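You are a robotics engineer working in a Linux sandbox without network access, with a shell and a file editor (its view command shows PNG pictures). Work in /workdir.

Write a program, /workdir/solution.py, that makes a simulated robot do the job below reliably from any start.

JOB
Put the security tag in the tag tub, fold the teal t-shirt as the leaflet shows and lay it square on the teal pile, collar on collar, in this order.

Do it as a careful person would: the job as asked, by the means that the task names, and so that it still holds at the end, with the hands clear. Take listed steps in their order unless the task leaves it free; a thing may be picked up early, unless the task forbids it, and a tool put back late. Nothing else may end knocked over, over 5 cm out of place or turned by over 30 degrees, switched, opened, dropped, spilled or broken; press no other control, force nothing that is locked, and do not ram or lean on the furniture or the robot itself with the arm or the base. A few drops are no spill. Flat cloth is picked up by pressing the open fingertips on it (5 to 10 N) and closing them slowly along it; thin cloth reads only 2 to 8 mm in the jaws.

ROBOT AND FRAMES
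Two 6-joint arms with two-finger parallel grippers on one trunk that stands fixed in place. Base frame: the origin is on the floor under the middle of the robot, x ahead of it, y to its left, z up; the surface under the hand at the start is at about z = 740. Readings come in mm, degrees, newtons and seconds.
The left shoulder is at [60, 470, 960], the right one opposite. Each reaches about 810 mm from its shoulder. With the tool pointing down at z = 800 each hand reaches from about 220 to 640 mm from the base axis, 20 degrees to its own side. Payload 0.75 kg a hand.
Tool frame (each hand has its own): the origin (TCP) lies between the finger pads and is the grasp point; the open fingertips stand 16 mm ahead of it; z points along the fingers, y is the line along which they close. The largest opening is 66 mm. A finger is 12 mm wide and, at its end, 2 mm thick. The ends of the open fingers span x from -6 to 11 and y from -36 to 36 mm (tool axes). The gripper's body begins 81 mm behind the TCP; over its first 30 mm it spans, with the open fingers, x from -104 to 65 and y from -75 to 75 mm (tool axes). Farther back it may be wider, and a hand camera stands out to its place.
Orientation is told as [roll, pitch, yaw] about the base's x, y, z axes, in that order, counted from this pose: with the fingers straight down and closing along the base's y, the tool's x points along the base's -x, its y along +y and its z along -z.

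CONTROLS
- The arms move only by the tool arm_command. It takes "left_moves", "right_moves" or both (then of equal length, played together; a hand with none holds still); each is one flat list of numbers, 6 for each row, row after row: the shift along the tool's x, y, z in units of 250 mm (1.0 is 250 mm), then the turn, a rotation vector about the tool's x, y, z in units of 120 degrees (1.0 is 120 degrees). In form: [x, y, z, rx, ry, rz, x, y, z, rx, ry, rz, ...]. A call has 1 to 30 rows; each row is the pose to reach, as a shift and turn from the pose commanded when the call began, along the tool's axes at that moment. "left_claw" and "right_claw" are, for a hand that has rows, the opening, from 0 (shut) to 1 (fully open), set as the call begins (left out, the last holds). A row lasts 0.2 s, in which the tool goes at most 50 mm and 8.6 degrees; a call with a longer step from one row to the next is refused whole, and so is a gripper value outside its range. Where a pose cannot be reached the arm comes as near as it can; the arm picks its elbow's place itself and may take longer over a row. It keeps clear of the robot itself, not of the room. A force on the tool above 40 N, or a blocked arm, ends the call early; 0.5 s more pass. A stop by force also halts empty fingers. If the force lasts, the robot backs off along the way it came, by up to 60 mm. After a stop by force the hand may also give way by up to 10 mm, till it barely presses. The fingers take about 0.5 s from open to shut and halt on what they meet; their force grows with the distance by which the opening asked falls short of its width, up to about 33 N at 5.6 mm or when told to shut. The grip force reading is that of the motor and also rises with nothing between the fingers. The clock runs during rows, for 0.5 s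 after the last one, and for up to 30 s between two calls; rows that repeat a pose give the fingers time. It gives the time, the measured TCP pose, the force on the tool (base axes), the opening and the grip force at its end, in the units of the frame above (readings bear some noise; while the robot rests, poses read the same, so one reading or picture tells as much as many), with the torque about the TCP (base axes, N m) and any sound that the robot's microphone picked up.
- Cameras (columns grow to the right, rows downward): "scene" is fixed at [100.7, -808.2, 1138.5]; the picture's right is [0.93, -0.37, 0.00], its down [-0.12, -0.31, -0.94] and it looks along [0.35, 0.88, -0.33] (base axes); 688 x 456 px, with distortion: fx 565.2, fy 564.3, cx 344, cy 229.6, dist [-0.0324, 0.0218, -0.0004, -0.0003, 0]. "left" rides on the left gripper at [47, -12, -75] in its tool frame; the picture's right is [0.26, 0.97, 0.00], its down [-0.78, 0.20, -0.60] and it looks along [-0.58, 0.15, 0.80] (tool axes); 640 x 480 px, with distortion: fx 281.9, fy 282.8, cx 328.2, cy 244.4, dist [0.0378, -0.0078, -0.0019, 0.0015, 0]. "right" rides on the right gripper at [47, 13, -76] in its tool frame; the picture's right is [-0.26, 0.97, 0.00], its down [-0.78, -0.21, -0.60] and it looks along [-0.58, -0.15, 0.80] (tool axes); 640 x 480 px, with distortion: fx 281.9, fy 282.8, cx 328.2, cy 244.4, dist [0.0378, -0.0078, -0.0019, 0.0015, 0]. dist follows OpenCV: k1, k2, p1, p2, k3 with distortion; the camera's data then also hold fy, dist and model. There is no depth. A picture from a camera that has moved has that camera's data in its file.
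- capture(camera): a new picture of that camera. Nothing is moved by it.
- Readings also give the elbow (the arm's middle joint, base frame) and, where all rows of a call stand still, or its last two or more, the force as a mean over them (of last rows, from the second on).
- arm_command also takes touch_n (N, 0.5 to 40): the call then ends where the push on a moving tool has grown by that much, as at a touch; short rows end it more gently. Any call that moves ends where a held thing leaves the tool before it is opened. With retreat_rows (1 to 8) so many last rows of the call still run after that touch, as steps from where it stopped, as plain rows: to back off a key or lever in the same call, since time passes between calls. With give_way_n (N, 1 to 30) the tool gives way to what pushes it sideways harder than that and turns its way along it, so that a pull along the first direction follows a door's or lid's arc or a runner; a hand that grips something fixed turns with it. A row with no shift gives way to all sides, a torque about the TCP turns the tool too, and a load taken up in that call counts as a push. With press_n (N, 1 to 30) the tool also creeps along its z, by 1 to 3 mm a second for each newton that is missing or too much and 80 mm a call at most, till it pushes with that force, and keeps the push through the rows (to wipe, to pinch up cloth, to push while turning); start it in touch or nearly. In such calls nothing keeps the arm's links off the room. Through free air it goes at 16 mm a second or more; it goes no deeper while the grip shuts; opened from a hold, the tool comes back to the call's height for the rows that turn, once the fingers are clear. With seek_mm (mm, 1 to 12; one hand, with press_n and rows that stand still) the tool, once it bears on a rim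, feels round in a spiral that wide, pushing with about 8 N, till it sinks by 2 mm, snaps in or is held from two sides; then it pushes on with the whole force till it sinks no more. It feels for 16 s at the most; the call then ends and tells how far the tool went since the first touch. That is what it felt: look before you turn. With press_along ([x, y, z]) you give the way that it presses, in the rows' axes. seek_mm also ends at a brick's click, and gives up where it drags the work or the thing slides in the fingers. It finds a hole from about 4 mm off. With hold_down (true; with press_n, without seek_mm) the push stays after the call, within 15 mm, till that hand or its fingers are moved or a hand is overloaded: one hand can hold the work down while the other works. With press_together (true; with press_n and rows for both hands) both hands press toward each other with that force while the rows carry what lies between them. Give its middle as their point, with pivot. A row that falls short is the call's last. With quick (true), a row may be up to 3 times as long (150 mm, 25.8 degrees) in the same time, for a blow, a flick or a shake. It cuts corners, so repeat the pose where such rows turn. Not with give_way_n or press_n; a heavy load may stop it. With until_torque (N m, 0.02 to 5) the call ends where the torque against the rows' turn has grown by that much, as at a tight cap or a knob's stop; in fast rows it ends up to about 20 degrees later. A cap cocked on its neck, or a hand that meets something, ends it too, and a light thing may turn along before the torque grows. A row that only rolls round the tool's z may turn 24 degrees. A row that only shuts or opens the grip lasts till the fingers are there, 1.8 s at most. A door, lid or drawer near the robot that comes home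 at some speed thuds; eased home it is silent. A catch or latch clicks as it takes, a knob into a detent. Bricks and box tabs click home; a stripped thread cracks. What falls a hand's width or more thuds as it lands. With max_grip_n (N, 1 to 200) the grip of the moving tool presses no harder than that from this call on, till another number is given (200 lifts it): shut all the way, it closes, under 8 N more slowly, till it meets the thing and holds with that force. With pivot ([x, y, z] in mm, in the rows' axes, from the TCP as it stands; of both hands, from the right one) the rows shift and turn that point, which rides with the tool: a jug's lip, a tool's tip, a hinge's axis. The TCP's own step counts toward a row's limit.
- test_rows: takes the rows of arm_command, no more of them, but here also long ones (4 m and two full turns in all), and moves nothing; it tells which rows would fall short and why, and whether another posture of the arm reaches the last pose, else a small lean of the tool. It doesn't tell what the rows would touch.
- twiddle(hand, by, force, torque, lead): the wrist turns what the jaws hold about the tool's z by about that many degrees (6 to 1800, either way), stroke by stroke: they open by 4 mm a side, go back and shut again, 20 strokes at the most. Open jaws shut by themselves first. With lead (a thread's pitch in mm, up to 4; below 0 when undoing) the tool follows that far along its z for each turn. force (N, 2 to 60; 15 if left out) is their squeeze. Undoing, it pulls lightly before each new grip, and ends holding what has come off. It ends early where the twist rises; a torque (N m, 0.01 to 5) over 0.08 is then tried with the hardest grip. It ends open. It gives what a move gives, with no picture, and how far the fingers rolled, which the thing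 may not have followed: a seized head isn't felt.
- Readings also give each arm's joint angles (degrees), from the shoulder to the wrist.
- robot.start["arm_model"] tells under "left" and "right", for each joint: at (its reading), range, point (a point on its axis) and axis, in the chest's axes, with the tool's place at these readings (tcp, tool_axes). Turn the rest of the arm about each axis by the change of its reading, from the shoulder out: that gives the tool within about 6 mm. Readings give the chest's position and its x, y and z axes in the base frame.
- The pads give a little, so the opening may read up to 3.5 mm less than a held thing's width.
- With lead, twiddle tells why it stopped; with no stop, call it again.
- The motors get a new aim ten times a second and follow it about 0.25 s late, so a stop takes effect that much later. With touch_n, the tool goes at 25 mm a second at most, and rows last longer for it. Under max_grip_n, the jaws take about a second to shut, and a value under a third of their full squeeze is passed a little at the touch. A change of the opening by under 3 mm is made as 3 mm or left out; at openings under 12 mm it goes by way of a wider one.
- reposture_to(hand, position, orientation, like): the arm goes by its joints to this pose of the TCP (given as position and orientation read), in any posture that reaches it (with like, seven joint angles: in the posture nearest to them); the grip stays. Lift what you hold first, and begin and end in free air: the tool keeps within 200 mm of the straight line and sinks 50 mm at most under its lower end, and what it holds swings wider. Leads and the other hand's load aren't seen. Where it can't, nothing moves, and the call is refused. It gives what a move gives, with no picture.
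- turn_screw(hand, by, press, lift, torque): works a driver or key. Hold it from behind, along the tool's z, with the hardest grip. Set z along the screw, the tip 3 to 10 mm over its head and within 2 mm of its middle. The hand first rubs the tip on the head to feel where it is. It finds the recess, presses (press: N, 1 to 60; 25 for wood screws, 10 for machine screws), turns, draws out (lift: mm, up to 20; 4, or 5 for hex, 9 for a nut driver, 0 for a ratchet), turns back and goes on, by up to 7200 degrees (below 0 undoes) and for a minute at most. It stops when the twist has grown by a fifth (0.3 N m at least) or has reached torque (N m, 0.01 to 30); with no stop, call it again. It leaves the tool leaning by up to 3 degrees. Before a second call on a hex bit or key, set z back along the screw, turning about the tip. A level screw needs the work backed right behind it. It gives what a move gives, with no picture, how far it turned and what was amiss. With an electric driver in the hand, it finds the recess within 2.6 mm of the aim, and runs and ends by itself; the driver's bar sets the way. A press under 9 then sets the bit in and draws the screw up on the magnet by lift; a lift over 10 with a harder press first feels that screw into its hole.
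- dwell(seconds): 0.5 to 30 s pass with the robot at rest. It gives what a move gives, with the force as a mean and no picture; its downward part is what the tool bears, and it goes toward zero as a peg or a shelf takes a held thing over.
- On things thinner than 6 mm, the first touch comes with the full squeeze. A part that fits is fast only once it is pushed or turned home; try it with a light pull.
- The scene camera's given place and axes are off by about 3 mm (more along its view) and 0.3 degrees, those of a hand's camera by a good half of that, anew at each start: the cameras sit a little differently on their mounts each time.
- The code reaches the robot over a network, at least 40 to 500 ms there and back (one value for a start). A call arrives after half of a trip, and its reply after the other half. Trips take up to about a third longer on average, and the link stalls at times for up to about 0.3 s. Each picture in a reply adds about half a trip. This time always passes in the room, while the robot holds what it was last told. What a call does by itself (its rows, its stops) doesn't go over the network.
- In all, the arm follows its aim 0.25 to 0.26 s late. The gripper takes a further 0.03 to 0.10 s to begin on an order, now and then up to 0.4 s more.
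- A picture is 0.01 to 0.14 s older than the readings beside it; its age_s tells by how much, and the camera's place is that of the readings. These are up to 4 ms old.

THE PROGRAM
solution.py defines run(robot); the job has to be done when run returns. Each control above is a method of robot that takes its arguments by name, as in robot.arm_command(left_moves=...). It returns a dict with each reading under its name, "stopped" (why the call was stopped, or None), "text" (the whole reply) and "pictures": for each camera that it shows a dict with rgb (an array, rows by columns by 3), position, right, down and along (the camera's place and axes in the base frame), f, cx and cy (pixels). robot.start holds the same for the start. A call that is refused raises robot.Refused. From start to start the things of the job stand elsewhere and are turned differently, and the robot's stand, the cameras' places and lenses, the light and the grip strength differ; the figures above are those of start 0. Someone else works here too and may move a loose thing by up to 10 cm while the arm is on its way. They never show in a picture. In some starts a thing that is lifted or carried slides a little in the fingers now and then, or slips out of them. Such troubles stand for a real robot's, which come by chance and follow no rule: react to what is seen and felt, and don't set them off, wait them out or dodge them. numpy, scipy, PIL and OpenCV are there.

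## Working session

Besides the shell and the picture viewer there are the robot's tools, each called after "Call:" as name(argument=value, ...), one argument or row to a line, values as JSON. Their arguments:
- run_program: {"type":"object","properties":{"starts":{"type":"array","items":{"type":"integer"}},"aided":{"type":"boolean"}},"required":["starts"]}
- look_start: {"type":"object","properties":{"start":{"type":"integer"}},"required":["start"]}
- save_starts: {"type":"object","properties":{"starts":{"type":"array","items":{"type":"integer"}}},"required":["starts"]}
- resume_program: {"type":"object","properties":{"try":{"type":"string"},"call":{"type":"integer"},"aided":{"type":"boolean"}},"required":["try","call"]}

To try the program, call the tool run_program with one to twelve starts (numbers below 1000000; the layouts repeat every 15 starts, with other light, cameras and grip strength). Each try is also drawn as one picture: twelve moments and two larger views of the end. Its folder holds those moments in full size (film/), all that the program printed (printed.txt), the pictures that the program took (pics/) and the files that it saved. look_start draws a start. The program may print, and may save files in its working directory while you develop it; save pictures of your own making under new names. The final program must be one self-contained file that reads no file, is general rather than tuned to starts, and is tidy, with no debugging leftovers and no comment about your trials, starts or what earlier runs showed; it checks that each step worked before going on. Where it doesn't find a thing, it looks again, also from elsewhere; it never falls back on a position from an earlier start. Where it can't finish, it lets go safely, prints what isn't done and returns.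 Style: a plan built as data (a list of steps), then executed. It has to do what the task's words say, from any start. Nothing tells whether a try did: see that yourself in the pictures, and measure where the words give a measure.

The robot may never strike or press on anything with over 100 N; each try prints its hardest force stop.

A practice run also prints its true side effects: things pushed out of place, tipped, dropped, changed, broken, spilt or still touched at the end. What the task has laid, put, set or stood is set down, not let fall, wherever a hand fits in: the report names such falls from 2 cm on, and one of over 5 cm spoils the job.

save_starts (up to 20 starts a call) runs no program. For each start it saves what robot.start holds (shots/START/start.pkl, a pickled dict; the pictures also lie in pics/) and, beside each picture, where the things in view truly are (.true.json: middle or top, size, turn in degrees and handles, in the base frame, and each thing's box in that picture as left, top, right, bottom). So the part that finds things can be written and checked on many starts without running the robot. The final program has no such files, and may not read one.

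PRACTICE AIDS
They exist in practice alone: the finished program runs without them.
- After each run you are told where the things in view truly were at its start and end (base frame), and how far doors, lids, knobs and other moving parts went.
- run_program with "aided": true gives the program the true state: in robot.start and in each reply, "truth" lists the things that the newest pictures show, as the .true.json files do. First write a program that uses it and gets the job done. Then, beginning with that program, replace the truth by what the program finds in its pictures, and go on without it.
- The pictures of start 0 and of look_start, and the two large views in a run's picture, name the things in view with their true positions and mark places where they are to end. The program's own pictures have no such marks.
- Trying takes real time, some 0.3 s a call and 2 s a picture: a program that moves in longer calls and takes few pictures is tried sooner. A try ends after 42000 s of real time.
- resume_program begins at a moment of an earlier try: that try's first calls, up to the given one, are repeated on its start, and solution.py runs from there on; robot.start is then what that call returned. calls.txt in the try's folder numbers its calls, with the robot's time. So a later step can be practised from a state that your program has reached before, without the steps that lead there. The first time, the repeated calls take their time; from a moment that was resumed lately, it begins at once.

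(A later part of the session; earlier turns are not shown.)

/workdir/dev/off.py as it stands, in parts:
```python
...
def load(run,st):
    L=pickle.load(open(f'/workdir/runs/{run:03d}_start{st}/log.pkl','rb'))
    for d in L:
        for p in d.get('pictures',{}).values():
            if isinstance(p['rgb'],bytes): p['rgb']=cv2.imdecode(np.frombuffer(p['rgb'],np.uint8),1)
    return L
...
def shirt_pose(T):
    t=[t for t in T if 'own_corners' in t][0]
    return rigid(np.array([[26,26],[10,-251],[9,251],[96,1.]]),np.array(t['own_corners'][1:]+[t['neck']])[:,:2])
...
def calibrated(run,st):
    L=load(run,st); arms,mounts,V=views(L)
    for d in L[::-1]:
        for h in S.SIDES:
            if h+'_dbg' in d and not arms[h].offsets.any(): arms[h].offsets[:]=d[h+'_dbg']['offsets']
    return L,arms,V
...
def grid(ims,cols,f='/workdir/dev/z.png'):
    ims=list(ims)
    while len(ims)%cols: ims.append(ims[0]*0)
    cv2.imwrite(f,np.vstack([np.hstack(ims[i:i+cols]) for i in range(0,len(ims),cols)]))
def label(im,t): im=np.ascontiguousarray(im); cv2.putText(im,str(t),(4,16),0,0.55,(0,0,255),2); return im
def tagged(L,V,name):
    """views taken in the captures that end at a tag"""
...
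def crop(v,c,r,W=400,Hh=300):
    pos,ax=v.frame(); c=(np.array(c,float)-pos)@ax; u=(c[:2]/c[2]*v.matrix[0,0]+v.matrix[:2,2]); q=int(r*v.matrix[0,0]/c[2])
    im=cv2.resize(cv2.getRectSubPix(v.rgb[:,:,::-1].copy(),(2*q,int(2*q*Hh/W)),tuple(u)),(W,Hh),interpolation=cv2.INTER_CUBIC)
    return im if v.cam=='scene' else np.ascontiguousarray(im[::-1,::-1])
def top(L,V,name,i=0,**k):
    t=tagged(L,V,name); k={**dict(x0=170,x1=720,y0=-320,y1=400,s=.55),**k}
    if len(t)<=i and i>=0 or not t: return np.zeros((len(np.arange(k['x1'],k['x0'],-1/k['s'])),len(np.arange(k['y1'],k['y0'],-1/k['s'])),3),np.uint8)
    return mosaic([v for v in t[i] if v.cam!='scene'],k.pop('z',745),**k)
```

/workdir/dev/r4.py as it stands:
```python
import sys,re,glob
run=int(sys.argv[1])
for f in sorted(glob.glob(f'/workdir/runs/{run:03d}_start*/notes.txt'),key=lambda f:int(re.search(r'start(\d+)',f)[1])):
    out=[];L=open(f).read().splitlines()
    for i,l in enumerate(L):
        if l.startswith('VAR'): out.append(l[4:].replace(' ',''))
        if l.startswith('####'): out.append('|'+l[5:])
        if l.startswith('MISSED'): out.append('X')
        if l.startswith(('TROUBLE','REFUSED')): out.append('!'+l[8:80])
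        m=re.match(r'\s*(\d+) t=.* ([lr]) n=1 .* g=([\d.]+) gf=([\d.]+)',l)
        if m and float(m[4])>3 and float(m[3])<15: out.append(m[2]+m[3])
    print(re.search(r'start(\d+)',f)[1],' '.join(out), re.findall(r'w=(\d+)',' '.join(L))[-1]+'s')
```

Call:
run_program(
  starts=[0,1,2,3,4,5,6,7,8,9,12,13],
  aided=true,
)

```text
start 0: the program ran to its end; ended at 203 s after 117 calls; force stops 0; side effects: none; picture: runs/010_start0/film.png
truly, at the start (base frame, mm): security tag middle [411.0, 321.0, 751.0], turned -129.0 degrees; tag tub top [371.0, -288.0, 744.0], turned -61.0 degrees; teal t-shirt middle [501.0, 142.0, 744.0], its own corners (two of the hem, then the upper outer ends) [[294.0, 305.0, 745.0], [593.0, 162.0, 747.0], [618.0, -115.0, 743.0], [543.0, 382.0, 741.0]], the middle of its top edge [666.0, 147.0, 742.0], 75% lying open; tag tub middle [371.0, -288.0, 760.0], turned -61.0 degrees; folded teal t-shirt middle [610.0, -310.0, 792.0], turned -62.0 degrees; folded teal t-shirt middle [612.0, -307.0, 771.0], turned -61.0 degrees; folded teal t-shirt middle [611.0, -316.0, 750.0], turned -64.0 degrees
truly, at the end (base frame, mm): security tag middle [368.0, -287.0, 755.0], turned 168.0 degrees; tag tub top [371.0, -288.0, 744.0], turned -61.0 degrees; teal t-shirt middle [657.0, -283.0, 819.0], its own corners (two of the hem, then the upper outer ends) [[686.0, -272.0, 818.0], [582.0, -324.0, 808.0], [699.0, -299.0, 803.0], [735.0, -184.0, 741.0]], the middle of its top edge [661.0, -237.0, 812.0], 28% lying open; folded teal t-shirt middle [610.0, -310.0, 792.0], turned -62.0 degrees; folded teal t-shirt middle [612.0, -307.0, 771.0], turned -61.0 degrees; folded teal t-shirt middle [611.0, -316.0, 750.0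], turned -64.0 degrees; tag tub middle [371.0, -288.0, 760.0], turned -61.0 degrees; folding leaflet middle [851.0, 96.0, 873.0], turned -87.0 degrees

start 1: the program ran to its end; ended at 236 s after 117 calls; force stops 0; side effects: none; picture: runs/010_start1/film.png
truly, at the start (base frame, mm): security tag middle [270.0, 297.0, 751.0], turned 86.0 degrees; tag tub top [343.0, -331.0, 744.0], turned -99.0 degrees; teal t-shirt middle [430.0, 76.0, 744.0], its own corners (two of the hem, then the upper outer ends) [[225.0, 241.0, 746.0], [522.0, 95.0, 747.0], [544.0, -182.0, 743.0], [474.0, 316.0, 741.0]], the middle of its top edge [596.0, 79.0, 742.0], 75% lying open; tag tub middle [343.0, -331.0, 760.0], turned -99.0 degrees; folded teal t-shirt middle [566.0, -370.0, 792.0], turned -75.0 degrees; folded teal t-shirt middle [571.0, -362.0, 771.0], turned -74.0 degrees; folded teal t-shirt middle [568.0, -368.0, 750.0], turned -76.0 degrees; folding leaflet middle [762.0, -4.0, 873.0], turned -89.0 degrees
truly, at the end (base frame, mm): teal t-shirt middle [565.0, -362.0, 822.0], its own corners (two of the hem, then the upper outer ends) [[606.0, -340.0, 804.0], [620.0, -416.0, 804.0], [636.0, -340.0, 821.0], [576.0, -413.0, 820.0]], the middle of its top edge [695.0, -334.0, 810.0], 27% lying open; folded teal t-shirt middle [566.0, -370.0, 792.0], turned -75.0 degrees; folded teal t-shirt middle [571.0, -362.0, 771.0], turned -74.0 degrees; folded teal t-shirt middle [568.0, -368.0, 750.0], turned -76.0 degrees; tag tub middle [343.0, -331.0, 760.0], turned -99.0 degrees; folding leaflet middle [762.0, -4.0, 873.0], turned -89.0 degrees

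start 2: the program ran to its end; ended at 184 s after 117 calls; force stops 0; side effects: none; picture: runs/010_start2/film.png
truly, at the start (base frame, mm): security tag middle [474.0, 412.0, 751.0], turned 11.0 degrees; tag tub top [327.0, -330.0, 744.0], turned -95.0 degrees; teal t-shirt middle [499.0, 60.0, 744.0], its own corners (two of the hem, then the upper outer ends) [[304.0, 239.0, 746.0], [592.0, 73.0, 747.0], [595.0, -205.0, 742.0], [559.0, 297.0, 741.0]], the middle of its top edge [664.0, 52.0, 742.0], 75% lying open; tag tub middle [327.0, -330.0, 760.0], turned -95.0 degrees
truly, at the end (base frame, mm): security tag middle [325.0, -332.0, 755.0], turned 38.0 degrees; teal t-shirt middle [550.0, -422.0, 816.0], its own corners (two of the hem, then the upper outer ends) [[580.0, -451.0, 804.0], [451.0, -416.0, 808.0], [623.0, -410.0, 804.0], [599.0, -478.0, 818.0]], the middle of its top edge [652.0, -410.0, 764.0], 27% lying open; folded teal t-shirt middle [515.0, -421.0, 792.0], turned -88.0 degrees; folded teal t-shirt middle [522.0, -413.0, 771.0], turned -87.0 degrees; folded teal t-shirt middle [517.0, -422.0, 750.0], turned -89.0 degrees; tag tub middle [327.0, -330.0, 760.0], turned -95.0 degrees; folding leaflet middle [811.0, -94.0, 873.0], turned -88.0 degrees

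start 3: the program ran to its end; ended at 191 s after 118 calls; force stops 0; side effects: none; picture: runs/010_start3/film.png
truly, at the start (base frame, mm): security tag middle [327.0, 425.0, 751.0], turned 36.0 degrees; tag tub top [269.0, -329.0, 744.0], turned -92.0 degrees; teal t-shirt middle [442.0, 114.0, 744.0], its own corners (two of the hem, then the upper outer ends) [[229.0, 269.0, 746.0], [533.0, 138.0, 747.0], [569.0, -137.0, 743.0], [474.0, 356.0, 741.0]], the middle of its top edge [607.0, 126.0, 742.0], 75% lying open; tag tub middle [269.0, -329.0, 760.0], turned -92.0 degrees; folded teal t-shirt middle [500.0, -337.0, 792.0], turned -68.0 degrees
truly, at the end (base frame, mm): security tag middle [264.0, -331.0, 755.0], turned 40.0 degrees; tag tub top [270.0, -329.0, 744.0], turned -92.0 degrees; teal t-shirt middle [556.0, -271.0, 804.0], its own corners (two of the hem, then the upper outer ends) [[552.0, -344.0, 804.0], [421.0, -353.0, 808.0], [541.0, -247.0, 803.0], [530.0, -134.0, 745.0]], the middle of its top edge [540.0, -199.0, 748.0], 27% lying open; folded teal t-shirt middle [500.0, -337.0, 792.0], turned -68.0 degrees; folded teal t-shirt middle [503.0, -334.0, 771.0], turned -67.0 degrees; folded teal t-shirt middle [501.0, -340.0, 750.0], turned -69.0 degrees; tag tub middle [270.0, -329.0, 760.0], turned -92.0 degrees; folding leaflet middle [815.0, -40.0, 873.0], turned -87.0 degrees

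start 4: the program ran to its end; ended at 168 s after 117 calls; force stops 0; side effects: none; picture: runs/010_start4/film.png
truly, at the start (base frame, mm): security tag middle [333.0, 396.0, 751.0], turned -28.0 degrees; tag tub top [350.0, -366.0, 744.0], turned -90.0 degrees; teal t-shirt middle [464.0, 99.0, 744.0], its own corners (two of the hem, then the upper outer ends) [[240.0, 238.0, 746.0], [554.0, 129.0, 747.0], [609.0, -143.0, 743.0], [479.0, 343.0, 741.0]], the middle of its top edge [628.0, 122.0, 742.0], 75% lying open; tag tub middle [350.0, -366.0, 760.0], turned -90.0 degrees; folded teal t-shirt middle [555.0, -357.0, 792.0], turned -73.0 degrees; folded teal t-shirt middle [560.0, -351.0, 771.0], turned -72.0 degrees; folded teal t-shirt middle [557.0, -356.0, 750.0], turned -74.0 degrees
truly, at the end (base frame, mm): security tag middle [348.0, -365.0, 755.0], turned 40.0 degrees; teal t-shirt middle [562.0, -347.0, 820.0], its own corners (two of the hem, then the upper outer ends) [[618.0, -322.0, 805.0], [467.0, -351.0, 807.0], [642.0, -361.0, 807.0], [596.0, -380.0, 827.0]], the middle of its top edge [674.0, -288.0, 797.0], 28% lying open; folded teal t-shirt middle [555.0, -357.0, 792.0], turned -73.0 degrees; folded teal t-shirt middle [560.0, -351.0, 771.0], turned -72.0 degrees; folded teal t-shirt middle [557.0, -356.0, 750.0], turned -74.0 degrees; tag tub middle [350.0, -366.0, 760.0], turned -90.0 degrees; folding leaflet middle [762.0, 54.0, 873.0], turned -88.0 degrees

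start 5: the program ran to its end; ended at 226 s after 119 calls; force stops 0; side effects: none; picture: runs/010_start5/film.png
truly, at the start (base frame, mm): security tag middle [388.0, 349.0, 751.0], turned -172.0 degrees; tag tub top [242.0, -412.0, 744.0], turned -84.0 degrees; teal t-shirt middle [414.0, 80.0, 744.0], its own corners (two of the hem, then the upper outer ends) [[212.0, 250.0, 746.0], [506.0, 97.0, 747.0], [522.0, -181.0, 743.0], [463.0, 318.0, 741.0]], the middle of its top edge [579.0, 79.0, 742.0], 75% lying open; folded teal t-shirt middle [447.0, -402.0, 792.0], turned -76.0 degrees; folded teal t-shirt middle [452.0, -393.0, 771.0], turned -75.0 degrees; folded teal t-shirt middle [449.0, -399.0, 750.0], turned -77.0 degrees; tag tub middle [242.0, -412.0, 760.0], turned -84.0 degrees; folding leaflet middle [738.0, -92.0, 873.0], turned -89.0 degrees
truly, at the end (base frame, mm): security tag middle [243.0, -411.0, 755.0], turned 145.0 degrees; tag tub top [246.0, -409.0, 744.0], turned -83.0 degrees; teal t-shirt middle [491.0, -384.0, 815.0], its own corners (two of the hem, then the upper outer ends) [[523.0, -355.0, 807.0], [473.0, -394.0, 806.0], [621.0, -415.0, 747.0], [550.0, -433.0, 805.0]], the middle of its top edge [573.0, -388.0, 750.0], 25% lying open; folded teal t-shirt middle [447.0, -402.0, 792.0], turned -76.0 degrees; folded teal t-shirt middle [452.0, -393.0, 771.0], turned -75.0 degrees; folded teal t-shirt middle [449.0, -399.0, 750.0], turned -77.0 degrees; tag tub middle [246.0, -409.0, 760.0], turned -83.0 degrees; folding leaflet middle [738.0, -92.0, 873.0], turned -89.0 degrees

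start 6: the program ran to its end; ended at 187 s after 118 calls; force stops 0; side effects: none; picture: runs/010_start6/film.png
truly, at the start (base frame, mm): security tag middle [329.0, 346.0, 751.0], turned -101.0 degrees; tag tub top [282.0, -323.0, 744.0], turned -103.0 degrees; teal t-shirt middle [478.0, 105.0, 744.0], its own corners (two of the hem, then the upper outer ends) [[244.0, 227.0, 746.0], [564.0, 141.0, 747.0], [640.0, -126.0, 743.0], [474.0, 349.0, 741.0]], the middle of its top edge [639.0, 140.0, 742.0], 75% lying open; tag tub middle [282.0, -323.0, 760.0], turned -103.0 degrees; folded teal t-shirt middle [491.0, -322.0, 792.0], turned -93.0 degrees; folded teal t-shirt middle [497.0, -319.0, 771.0], turned -92.0 degrees; folded teal t-shirt middle [491.0, -327.0, 750.0], turned -94.0 degrees
truly, at the end (base frame, mm): security tag middle [276.0, -324.0, 755.0], turned 28.0 degrees; tag tub top [282.0, -323.0, 744.0], turned -103.0 degrees; teal t-shirt middle [501.0, -313.0, 820.0], its own corners (two of the hem, then the upper outer ends) [[556.0, -283.0, 804.0], [476.0, -311.0, 804.0], [567.0, -285.0, 806.0], [541.0, -378.0, 812.0]], the middle of its top edge [618.0, -288.0, 776.0], 27% lying open; folded teal t-shirt middle [491.0, -322.0, 792.0], turned -93.0 degrees; folded teal t-shirt middle [497.0, -319.0, 771.0], turned -92.0 degrees; folded teal t-shirt middle [491.0, -327.0, 750.0], turned -94.0 degrees; folding leaflet middle [791.0, -53.0, 873.0], turned -96.0 degrees; tag tub middle [282.0, -323.0, 760.0], turned -103.0 degrees

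start 7: the program ran to its end; ended at 191 s after 113 calls; force stops 0; side effects: none; picture: runs/010_start7/film.png
truly, at the start (base frame, mm): security tag middle [335.0, 352.0, 751.0], turned 105.0 degrees; tag tub top [326.0, -330.0, 744.0], turned -89.0 degrees; teal t-shirt middle [489.0, 132.0, 744.0], its own corners (two of the hem, then the upper outer ends) [[277.0, 289.0, 746.0], [581.0, 155.0, 747.0], [613.0, -121.0, 742.0], [524.0, 374.0, 741.0]], the middle of its top edge [654.0, 142.0, 742.0], 75% lying open; tag tub middle [326.0, -330.0, 760.0], turned -89.0 degrees; folded teal t-shirt middle [558.0, -319.0, 792.0], turned -107.0 degrees; folded teal t-shirt middle [563.0, -319.0, 771.0], turned -106.0 degrees; folded teal t-shirt middle [556.0, -321.0, 750.0], turned -109.0 degrees
truly, at the end (base frame, mm): security tag middle [327.0, -335.0, 755.0], turned 141.0 degrees; tag tub top [326.0, -330.0, 744.0], turned -89.0 degrees; teal t-shirt middle [564.0, -313.0, 821.0], its own corners (two of the hem, then the upper outer ends) [[648.0, -341.0, 808.0], [582.0, -416.0, 804.0], [616.0, -306.0, 825.0], [530.0, -356.0, 812.0]], the middle of its top edge [676.0, -340.0, 797.0], 27% lying open; folded teal t-shirt middle [558.0, -319.0, 792.0], turned -107.0 degrees; folded teal t-shirt middle [563.0, -319.0, 771.0], turned -106.0 degrees; folded teal t-shirt middle [556.0, -321.0, 750.0], turned -109.0 degrees; tag tub middle [326.0, -330.0, 760.0], turned -89.0 degrees

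start 8: the program ran to its end; ended at 171 s after 117 calls; force stops 0; side effects: none; picture: runs/010_start8/film.png
truly, at the start (base frame, mm): security tag middle [323.0, 376.0, 751.0], turned -35.0 degrees; tag tub top [300.0, -336.0, 744.0], turned -99.0 degrees; teal t-shirt middle [462.0, 107.0, 744.0], its own corners (two of the hem, then the upper outer ends) [[244.0, 255.0, 745.0], [553.0, 133.0, 747.0], [597.0, -142.0, 743.0], [487.0, 349.0, 741.0]], the middle of its top edge [627.0, 123.0, 742.0], 75% lying open; tag tub middle [300.0, -336.0, 760.0], turned -99.0 degrees; folded teal t-shirt middle [545.0, -309.0, 792.0], turned -88.0 degrees
truly, at the end (base frame, mm): security tag middle [294.0, -340.0, 755.0], turned 32.0 degrees; tag tub top [300.0, -336.0, 744.0], turned -99.0 degrees; teal t-shirt middle [545.0, -310.0, 822.0], its own corners (two of the hem, then the upper outer ends) [[577.0, -325.0, 806.0], [539.0, -360.0, 804.0], [645.0, -320.0, 803.0], [571.0, -362.0, 833.0]], the middle of its top edge [662.0, -263.0, 790.0], 27% lying open; folded teal t-shirt middle [545.0, -309.0, 792.0], turned -88.0 degrees; folded teal t-shirt middle [552.0, -302.0, 771.0], turned -87.0 degrees; folded teal t-shirt middle [546.0, -310.0, 750.0], turned -90.0 degrees; folding leaflet middle [826.0, -16.0, 873.0], turned -88.0 degrees; tag tub middle [300.0, -336.0, 760.0], turned -99.0 degrees

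start 9: the program ran to its end; ended at 223 s after 117 calls; force stops 0; side effects: none; picture: runs/010_start9/film.png
truly, at the start (base frame, mm): security tag middle [346.0, 301.0, 751.0], turned -79.0 degrees; tag tub top [260.0, -351.0, 744.0], turned -85.0 degrees; teal t-shirt middle [431.0, 35.0, 744.0], its own corners (two of the hem, then the upper outer ends) [[229.0, 204.0, 746.0], [524.0, 52.0, 747.0], [540.0, -226.0, 743.0], [481.0, 274.0, 741.0]], the middle of its top edge [597.0, 34.0, 742.0], 75% lying open; tag tub middle [260.0, -351.0, 760.0], turned -85.0 degrees; folded teal t-shirt middle [468.0, -371.0, 792.0], turned -71.0 degrees; folded teal t-shirt middle [472.0, -365.0, 771.0], turned -70.0 degrees
truly, at the end (base frame, mm): security tag middle [255.0, -346.0, 755.0], turned -35.0 degrees; teal t-shirt middle [550.0, -342.0, 801.0], its own corners (two of the hem, then the upper outer ends) [[567.0, -340.0, 804.0], [435.0, -368.0, 826.0], [587.0, -425.0, 742.0], [579.0, -215.0, 741.0]], the middle of its top edge [588.0, -302.0, 742.0], 30% lying open; folded teal t-shirt middle [468.0, -371.0, 792.0], turned -71.0 degrees; folded teal t-shirt middle [472.0, -365.0, 771.0], turned -70.0 degrees; folded teal t-shirt middle [469.0, -371.0, 750.0], turned -73.0 degrees; tag tub middle [260.0, -351.0, 760.0], turned -85.0 degrees; folding leaflet middle [708.0, 44.0, 873.0], turned -89.0 degrees

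start 12: the program ran to its end; ended at 188 s after 117 calls; force stops 0; side effects: none; picture: runs/010_start12/film.png
truly, at the start (base frame, mm): security tag middle [410.0, 323.0, 751.0], turned 26.0 degrees; tag tub top [264.0, -344.0, 744.0], turned -95.0 degrees; teal t-shirt middle [431.0, 1.0, 744.0], its own corners (two of the hem, then the upper outer ends) [[221.0, 162.0, 745.0], [522.0, 23.0, 747.0], [551.0, -254.0, 743.0], [469.0, 242.0, 741.0]], the middle of its top edge [596.0, 8.0, 742.0], 75% lying open; tag tub middle [264.0, -344.0, 760.0], turned -95.0 degrees; folded teal t-shirt middle [482.0, -482.0, 792.0], turned -73.0 degrees; folded teal t-shirt middle [486.0, -475.0, 771.0], turned -72.0 degrees
truly, at the end (base frame, mm): security tag middle [258.0, -346.0, 755.0], turned 36.0 degrees; tag tub top [265.0, -343.0, 744.0], turned -95.0 degrees; teal t-shirt middle [497.0, -465.0, 821.0], its own corners (two of the hem, then the upper outer ends) [[528.0, -451.0, 810.0], [465.0, -495.0, 804.0], [569.0, -430.0, 804.0], [549.0, -496.0, 825.0]], the middle of its top edge [613.0, -429.0, 783.0], 25% lying open; tag tub middle [265.0, -343.0, 760.0], turned -95.0 degrees; folded teal t-shirt middle [482.0, -482.0, 792.0], turned -73.0 degrees; folded teal t-shirt middle [486.0, -475.0, 771.0], turned -72.0 degrees; folded teal t-shirt middle [483.0, -481.0, 750.0], turned -75.0 degrees; folding leaflet middle [805.0, -153.0, 873.0], turned -90.0 degrees

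start 13: the program ran to its end; ended at 221 s after 119 calls; force stops 0; side effects: none; picture: runs/010_start13/film.png
truly, at the start (base frame, mm): security tag middle [369.0, 287.0, 751.0], turned -70.0 degrees; teal t-shirt middle [419.0, 25.0, 744.0], its own corners (two of the hem, then the upper outer ends) [[209.0, 185.0, 746.0], [510.0, 47.0, 747.0], [539.0, -230.0, 743.0], [457.0, 266.0, 741.0]], the middle of its top edge [584.0, 33.0, 742.0], 76% lying open; folded teal t-shirt middle [460.0, -386.0, 792.0], turned -95.0 degrees; folded teal t-shirt middle [465.0, -384.0, 771.0], turned -94.0 degrees; folded teal t-shirt middle [459.0, -392.0, 750.0], turned -97.0 degrees; tag tub middle [227.0, -449.0, 760.0], turned -94.0 degrees; folding leaflet middle [766.0, 49.0, 873.0], turned -94.0 degrees
truly, at the end (base frame, mm): security tag middle [237.0, -445.0, 755.0], turned 24.0 degrees; tag tub top [239.0, -451.0, 744.0], turned -94.0 degrees; teal t-shirt middle [549.0, -382.0, 798.0], its own corners (two of the hem, then the upper outer ends) [[502.0, -445.0, 808.0], [433.0, -372.0, 810.0], [589.0, -452.0, 741.0], [592.0, -276.0, 741.0]], the middle of its top edge [607.0, -343.0, 742.0], 31% lying open; folded teal t-shirt middle [460.0, -386.0, 792.0], turned -95.0 degrees; folded teal t-shirt middle [465.0, -384.0, 771.0], turned -94.0 degrees; folded teal t-shirt middle [459.0, -392.0, 750.0], turned -97.0 degrees; folding leaflet middle [766.0, 49.0, 873.0], turned -94.0 degrees; tag tub middle [239.0, -451.0, 760.0], turned -94.0 degrees
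```

```bash
cd /workdir/dev; python3 r4.py 10 | cut -c1-330; cat > s3.py <<'E'
from off import *
run=int(sys.argv[1]); names=sys.argv[2].split(','); cols=int(sys.argv[3]); ims=[]
for st in map(int,sys.argv[4:]):
    L,arms,V=calibrated(run,st)
    for n in names: ims.append(label(top(L,V,'ov '+n,x0=190,x1=650,y0=-230,y1=350,s=.66),f'{st} {n}'))
grid(ims,cols)
E
python3 s3.py 10 half 4 0 1 2 3 4 5 6 7 8 9 12 13
```

```text
0 0(0,(-100,36,4),-175,(90,40),160,(40,0),(66,0)) |ov drag |before l2.3 r3.3 |hang |laid |near down |ov half |before l2.5 r4.1 |far up |ov strip |before l3.2 |pulled |hem up |hem down |ov packet |ov turned |before r6.3 |packet up |over pile |on pile |ov end |side 1652s
1 1(8,(-100,36,4),-175,(90,40),160,(56,0),(50,15)) |ov drag |before l3.6 r3.6 |hang |laid |near down |ov half |before l3.2 r4.0 |far up |ov strip |before l7.2 |pulled |hem up |hem down |ov packet |ov turned |before r6.1 |packet up |over pile |on pile |ov end |side 1722s
2 2(-10,(-100,40,4),-175,(90,40),175,(40,0),(50,0)) |ov drag |before l3.0 r3.0 |hang |laid |near down |ov half |before l2.6 r3.5 |far up |ov strip |before l3.5 |pulled |hem up |hem down |ov packet |ov turned |before r3.5 |packet up |over pile |on pile |ov end |side 1493s
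3 3(0,(-112,36,10),-130,(90,32),160,(48,12),(66,15)) |ov drag |before l3.4 r2.0 |hang |laid |near down |ov half |before l3.1 r4.1 |far up |ov strip |before l3.1 |pulled |hem up |hem down |ov packet |ov turned |before r6.5 |packet up |over pile |on pile |ov end |side 1520s
4 4(8,(-100,32,4),-140,(90,48),175,(56,0),(66,0)) |ov drag |before l2.4 r2.6 |hang |laid |near down |ov half |before l3.1 r3.6 |far up |ov strip |before l4.8 |pulled |hem up |hem down |ov packet |ov turned |before r8.2 |packet up |over pile |on pile |ov end |side 1354s
5 5(0,(-100,36,0),-215,(100,40),160,(40,0),(50,0)) |ov drag |before l3.2 r3.4 |hang |laid |near down |ov half |before l2.9 r2.9 |far up |ov strip |before l3.8 |pulled |hem up |hem down |ov packet |ov turned |before r7.4 |packet up |over pile |on pile |ov end |side 1635s
6 6(-10,(-100,36,4),-215,(100,32),160,(56,0),(66,15)) |ov drag |before l3.2 r2.2 |hang |laid |near down |ov half |before l2.5 r3.4 |far up |ov strip |before l5.3 |pulled |hem up |hem down |ov packet |ov turned |before r8.5 |packet up |over pile |on pile |ov end |side 1547s
7 7(0,(-100,32,0),-175,(80,40),185,(48,0),(50,15)) |ov drag |before l2.3 r3.4 |hang |laid |near down |ov half |before l2.6 r3.9 |far up |ov strip |before l3.9 |pulled |hem up |hem down |ov packet |ov turned |before r4.7 |packet up |over pile |on pile !a move ended early: a pose is out of reach 1571s
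8 8(16,(-100,36,4),-175,(90,40),160,(48,12),(66,0)) |ov drag |before l3.2 r3.1 |hang |laid |near down |ov half |before l2.9 r2.9 |far up |ov strip |before l3.6 |pulled |hem up |hem down |ov packet |ov turned |before r9.9 |packet up |over pile |on pile |ov end |side 1391s
9 9(0,(-112,40,10),-165,(90,48),150,(48,0),(50,0)) |ov drag |before l2.8 r3.1 |hang |laid |near down |ov half |before l3.1 r3.5 |far up |ov strip |before l4.5 |pulled |hem up |hem down |ov packet |ov turned |before r4.2 |packet up |over pile |on pile |ov end |side 1689s
12 12(8,(-100,36,4),-175,(100,40),150,(40,0),(66,15)) |ov drag |before l2.7 r3.4 |hang |laid |near down |ov half |before l3.1 r2.7 |far up |ov strip |before l3.7 |pulled |hem up |hem down |ov packet |ov turned |before r7.5 |packet up |over pile |on pile |ov end |side 1480s
13 13(-10,(-112,32,10),-165,(90,40),175,(48,12),(50,15)) |ov drag |before l2.6 r3.0 |hang |laid |near down |ov half |before l2.6 r2.9 |far up |ov strip |before l2.9 |pulled |hem up |hem down |ov packet |ov turned |before r3.5 |packet up |over pile |on pile |ov end |side 1572s
```

View /workdir/dev/z.png

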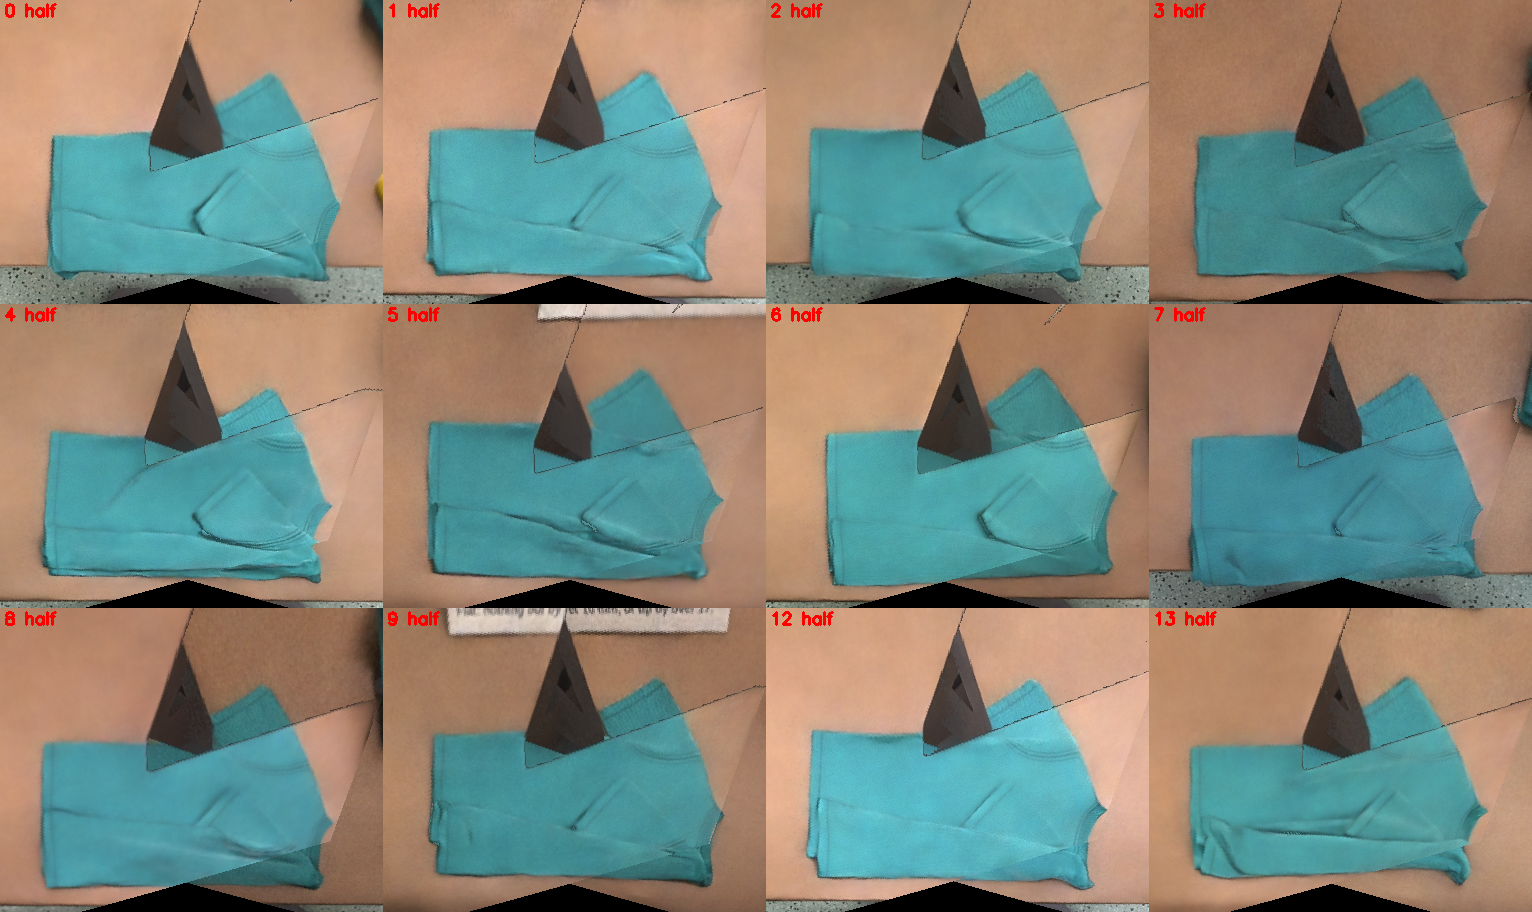

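```bash
cd /workdir/dev && python3 s3.py 10 strip 4 0 1 2 3 4 5 6 7 8 9 12 13; cp z.png y.png; python3 s3.py 10 turned 4 0 1 2 3 4 5 6 7 8 9 12 13; grep -hE "^   (half|strip|packet|near)" ../runs/010_start{0,1,6,12}/notes.txt
```

```text
   near [np.float64(114.0), np.float64(115.99999999999999)]
   half [324.  -51.  -87.2] tip [ 19.3 212.7] corner [-317.3  136. ] neck 111.64460861986029 hem -329.48568034324
   strip [325.1  66.1 -85.6] 416.65469817518897 [164.8 178.2]
   packet [325.6  98.5 -89.5] 236.58630457806913 [174.  160.2]
   packet [372.  -63.7 -76.7] 236.78756038801384 [189.4 180.1]
   near [np.float64(110.0), np.float64(107.99999999999999)]
   half [328.  -51.  -87.9] tip [  5.7 211.4] corner [-327.6  133.6] neck 107.29272246133968 hem -335.2148072293405
   strip [325.9  72.7 -84.2] 419.2604990983708 [160.6 176.5]
   packet [323.8 116.7 -86.5] 227.520758045248 [176.4 162.7]
   packet [384.4 -68.4 -78.4] 230.02193260078678 [184.9 177.3]
   near [np.float64(104.0), np.float64(117.99999999999999)]
   half [334.  -51.  -85.2] tip [ 26.2 213.8] corner [-296.4  144.1] neck 127.08880195617405 hem -307.9963448500256
   strip [333.6  50.4 -87.3] 417.1359772415004 [164.8 173.2]
   packet [329.4  68.  -92.4] 236.16976332487283 [170.  174.2]
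   packet [376.9 -64.4 -75.5] 234.58217302925328 [181.5 178.6]
   near [np.float64(112.0), np.float64(103.99999999999999)]
   half [326.  -51.  -88.1] tip [  7.1 213.4] corner [-328.   142.6] neck 105.54138217699868 hem -336.2132667077875
   strip [328.1  74.1 -85.1] 420.7808709015497 [160.6 162.7]
   packet [322.2 109.9 -85.2] 234.97243913888246 [162.1 154.6]
   packet [379.1 -65.7 -75.1] 237.43930881302748 [170.  168.4]
```

View /workdir/dev/y.png

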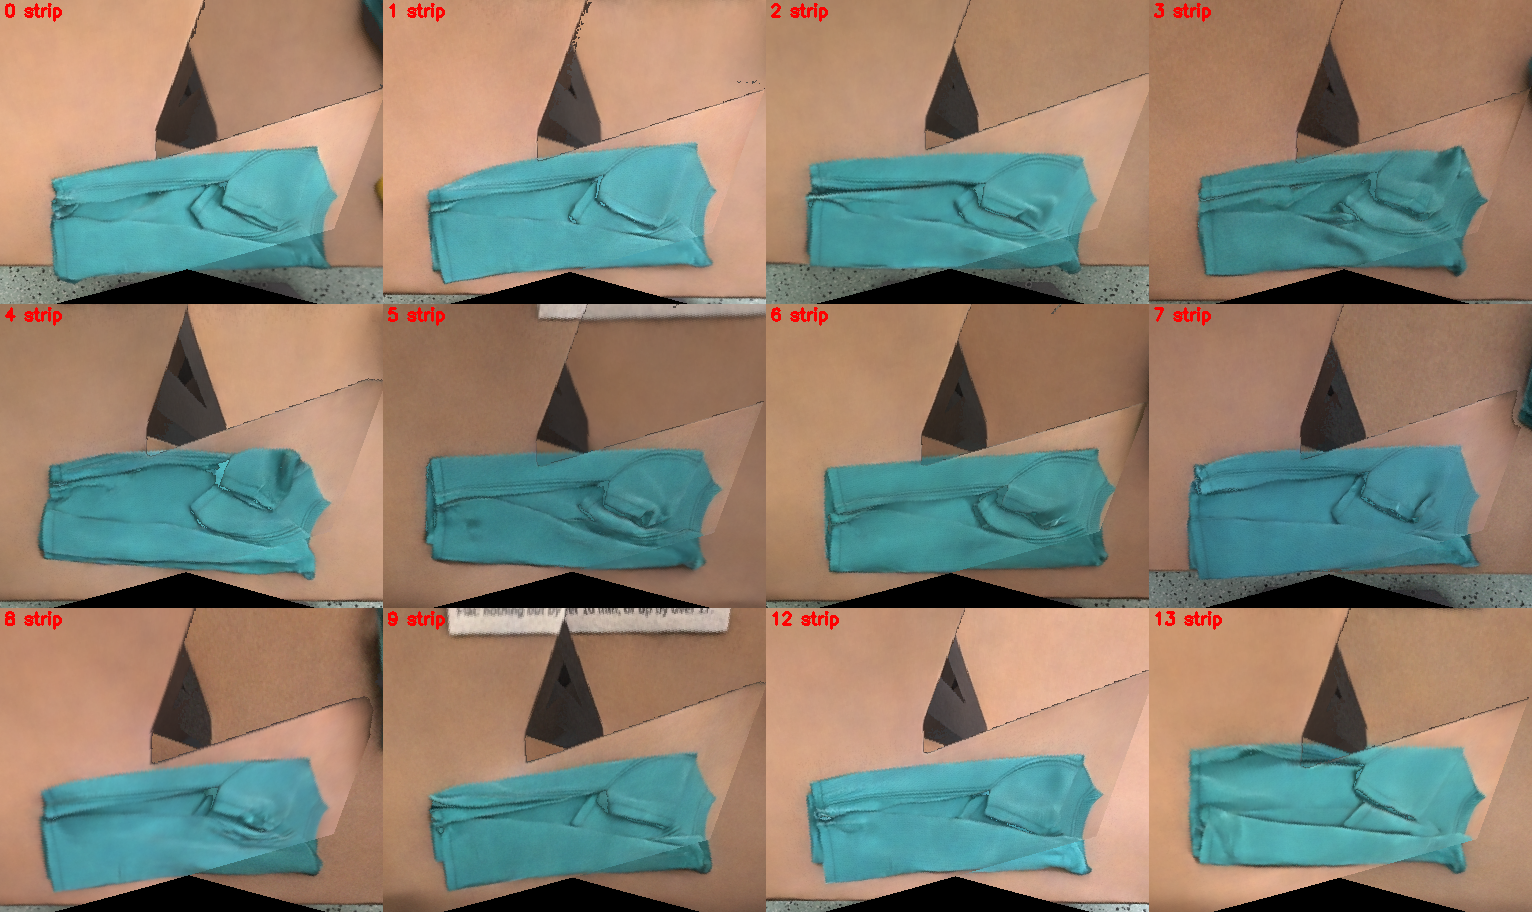

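View /workdir/dev/z.png

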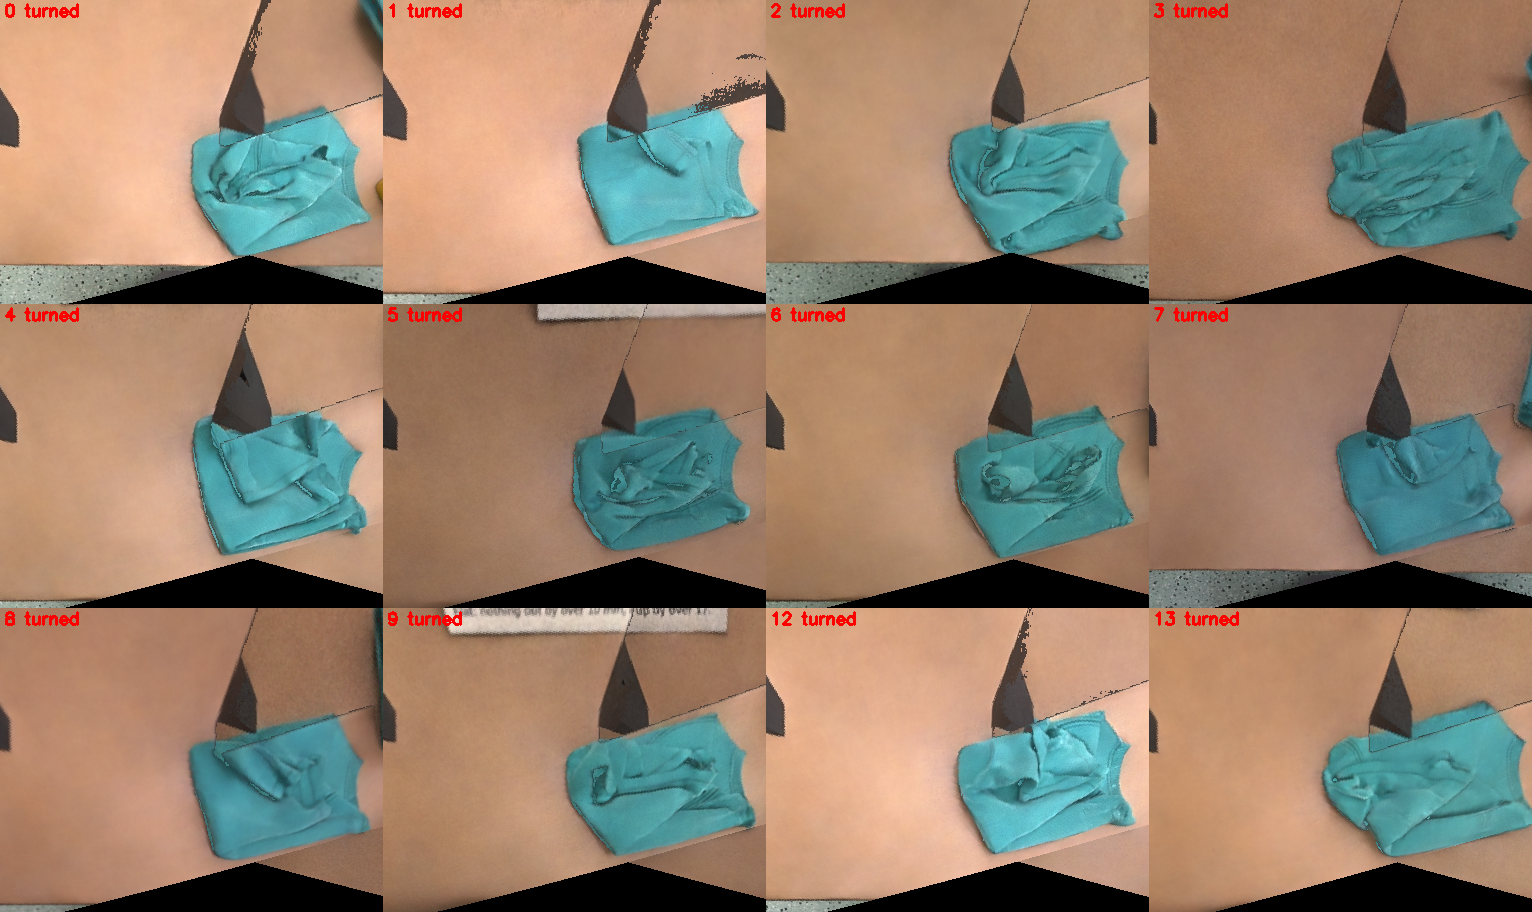

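```bash
cd /workdir/dev && cat > s4.py <<'E'
from off import *
# run, "tag:cam:x:y:z:r,..." starts ; centre 'p' = pile
run=int(sys.argv[1]); specs=[s.split(':') for s in sys.argv[2].split(',')]; cols=int(sys.argv[3]); ims=[]
for st in map(int,sys.argv[4:]):
    L,arms,V=calibrated(run,st)
    T=[t for d in L for t in d.get('truth',[]) if 'folded' in t['name']]
    for name,cam,*c in specs:
        name=name.replace('_',' '); t=tagged(L,V,name.rstrip('0123456789')); i=int(name[len(name.rstrip('0123456789')):] or 0)
        vs=[v for v in t[i] if v.cam==cam] if len(t)>i else []
        if not vs: ims.append(np.zeros((240,320,3),np.uint8)); continue
        if not c: im=cv2.resize(vs[0].rgb[:,:,::-1] if cam=='scene' else vs[0].rgb[::-1,::-1,::-1],(320,240),interpolation=cv2.INTER_AREA)
        elif c[0]=='p': im=crop(vs[0],[*T[0]['centre'][:2],float(c[1])],float(c[2]),320,240)
        else: im=crop(vs[0],[float(x) for x in c[:3]],float(c[3]),320,240)
        ims.append(label(im,f'{st} {name}'))
grid(ims,cols)
E
python3 s4.py 10 hem_up:scene:330:170:820:190,hem_up:right,packet_up:scene:400:-150:960:200,on_pile:scene:p:830:190,ov_end:right:p:810:200 5 0 1 4 7 8
```

```text
(no output)
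```

View /workdir/dev/z.png

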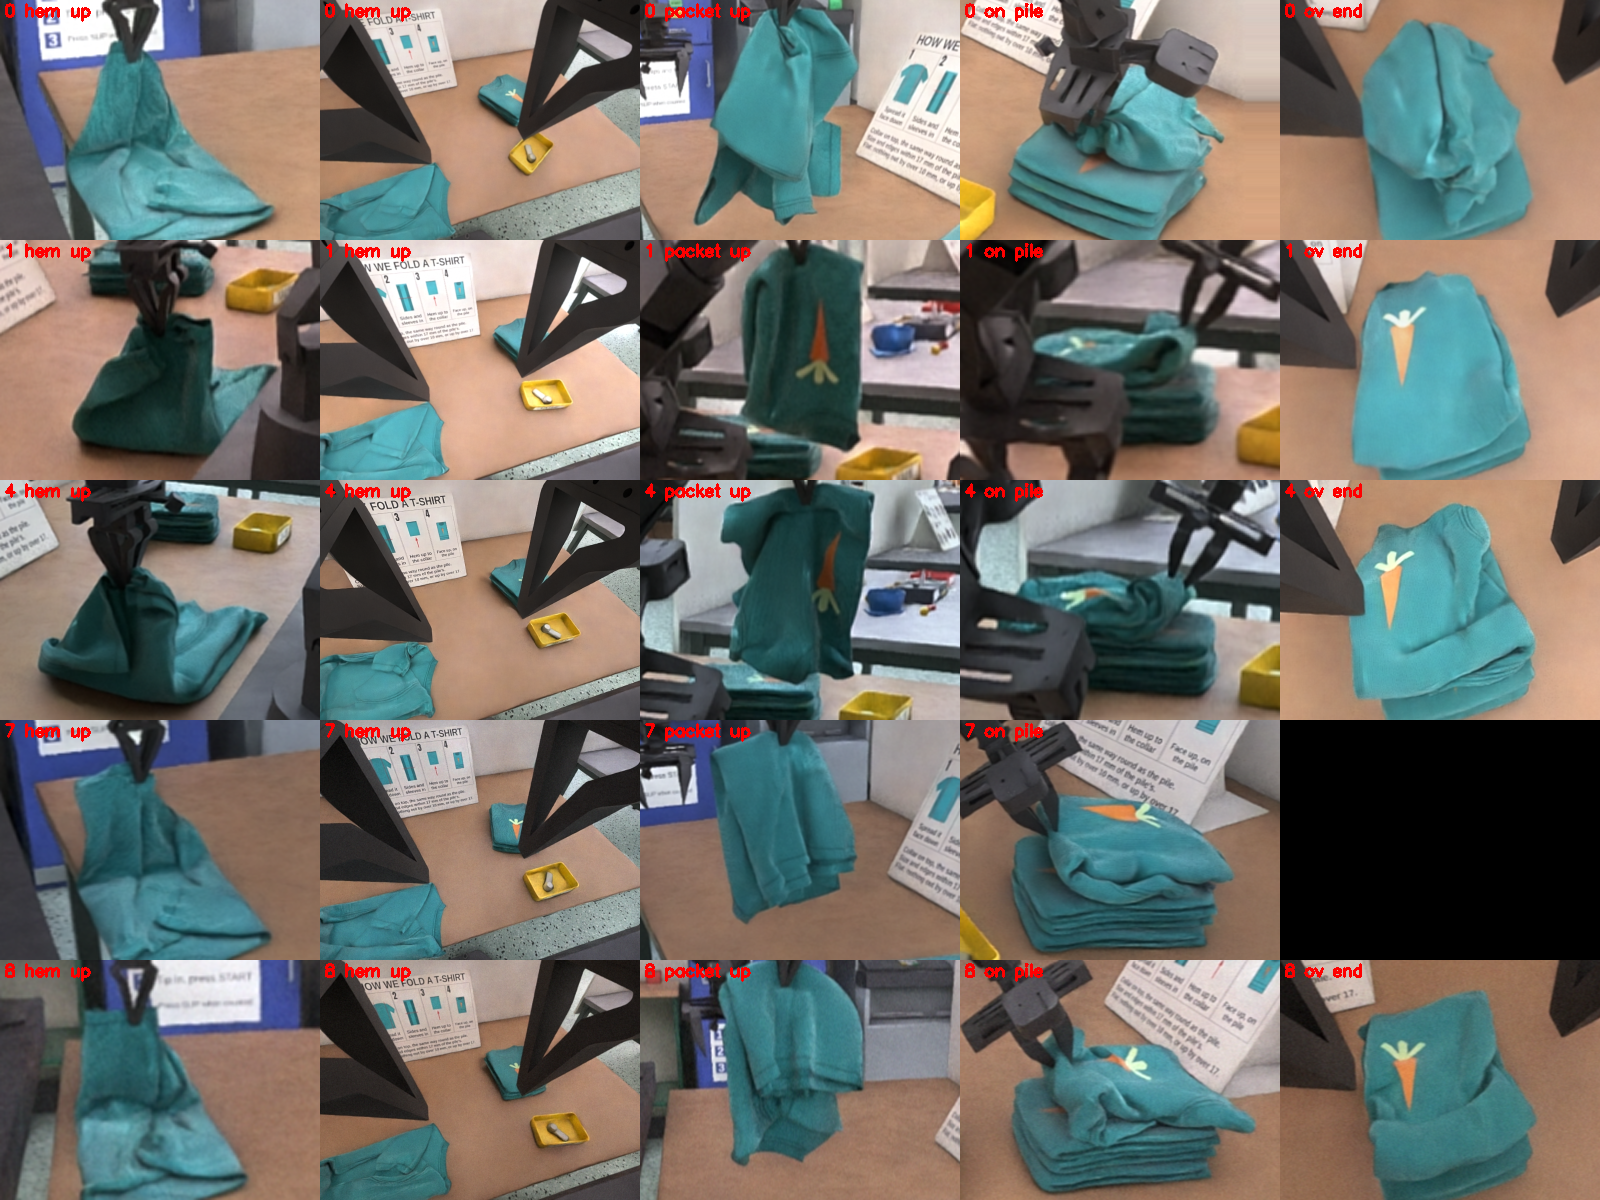

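```bash
cd /workdir/dev && cat > s5.py <<'E'
from off import *
run=int(sys.argv[1])
for st in map(int,sys.argv[3:]):
    L=pickle.load(open(f'/workdir/runs/{run:03d}_start{st}/log.pkl','rb'))
    for d in L:
        for n in d.get('tags',[]):
            if n in sys.argv[2].replace('_',' ').split(','):
                t=[t for t in d.get('truth',[]) if 'own_corners' in t]
                if t: print(st,n.ljust(9),' '.join(str(np.array(c,int)) for c in t[0]['own_corners']),'neck',np.array(t[0]['neck'],int),t[0].get('top_z'),np.array(t[0]['size'],int))
E
python3 s5.py 10 hang,laid,near_down,ov_half,ov_strip 0 1 7 12;  python3 s4.py 10 hang:scene:600:60:960:330,laid:scene:330:60:780:260,near_down:scene:280:-120:760:110,ov_half:right:260:-120:750:90,far_up:scene:400:60:780:260 5 0 6 7 12
```

```text
Traceback (most recent call last):
  File "/workdir/dev/s5.py", line 9, in <module>
    if t: print(st,n.ljust(9),' '.join(str(np.array(c,int)) for c in t[0]['own_corners']),'neck',np.array(t[0]['neck'],int),t[0].get('top_z'),np.array(t[0]['size'],int))
                                                                                                                                                       ~~~~^^^^^^^^
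KeyError: 'size'
```

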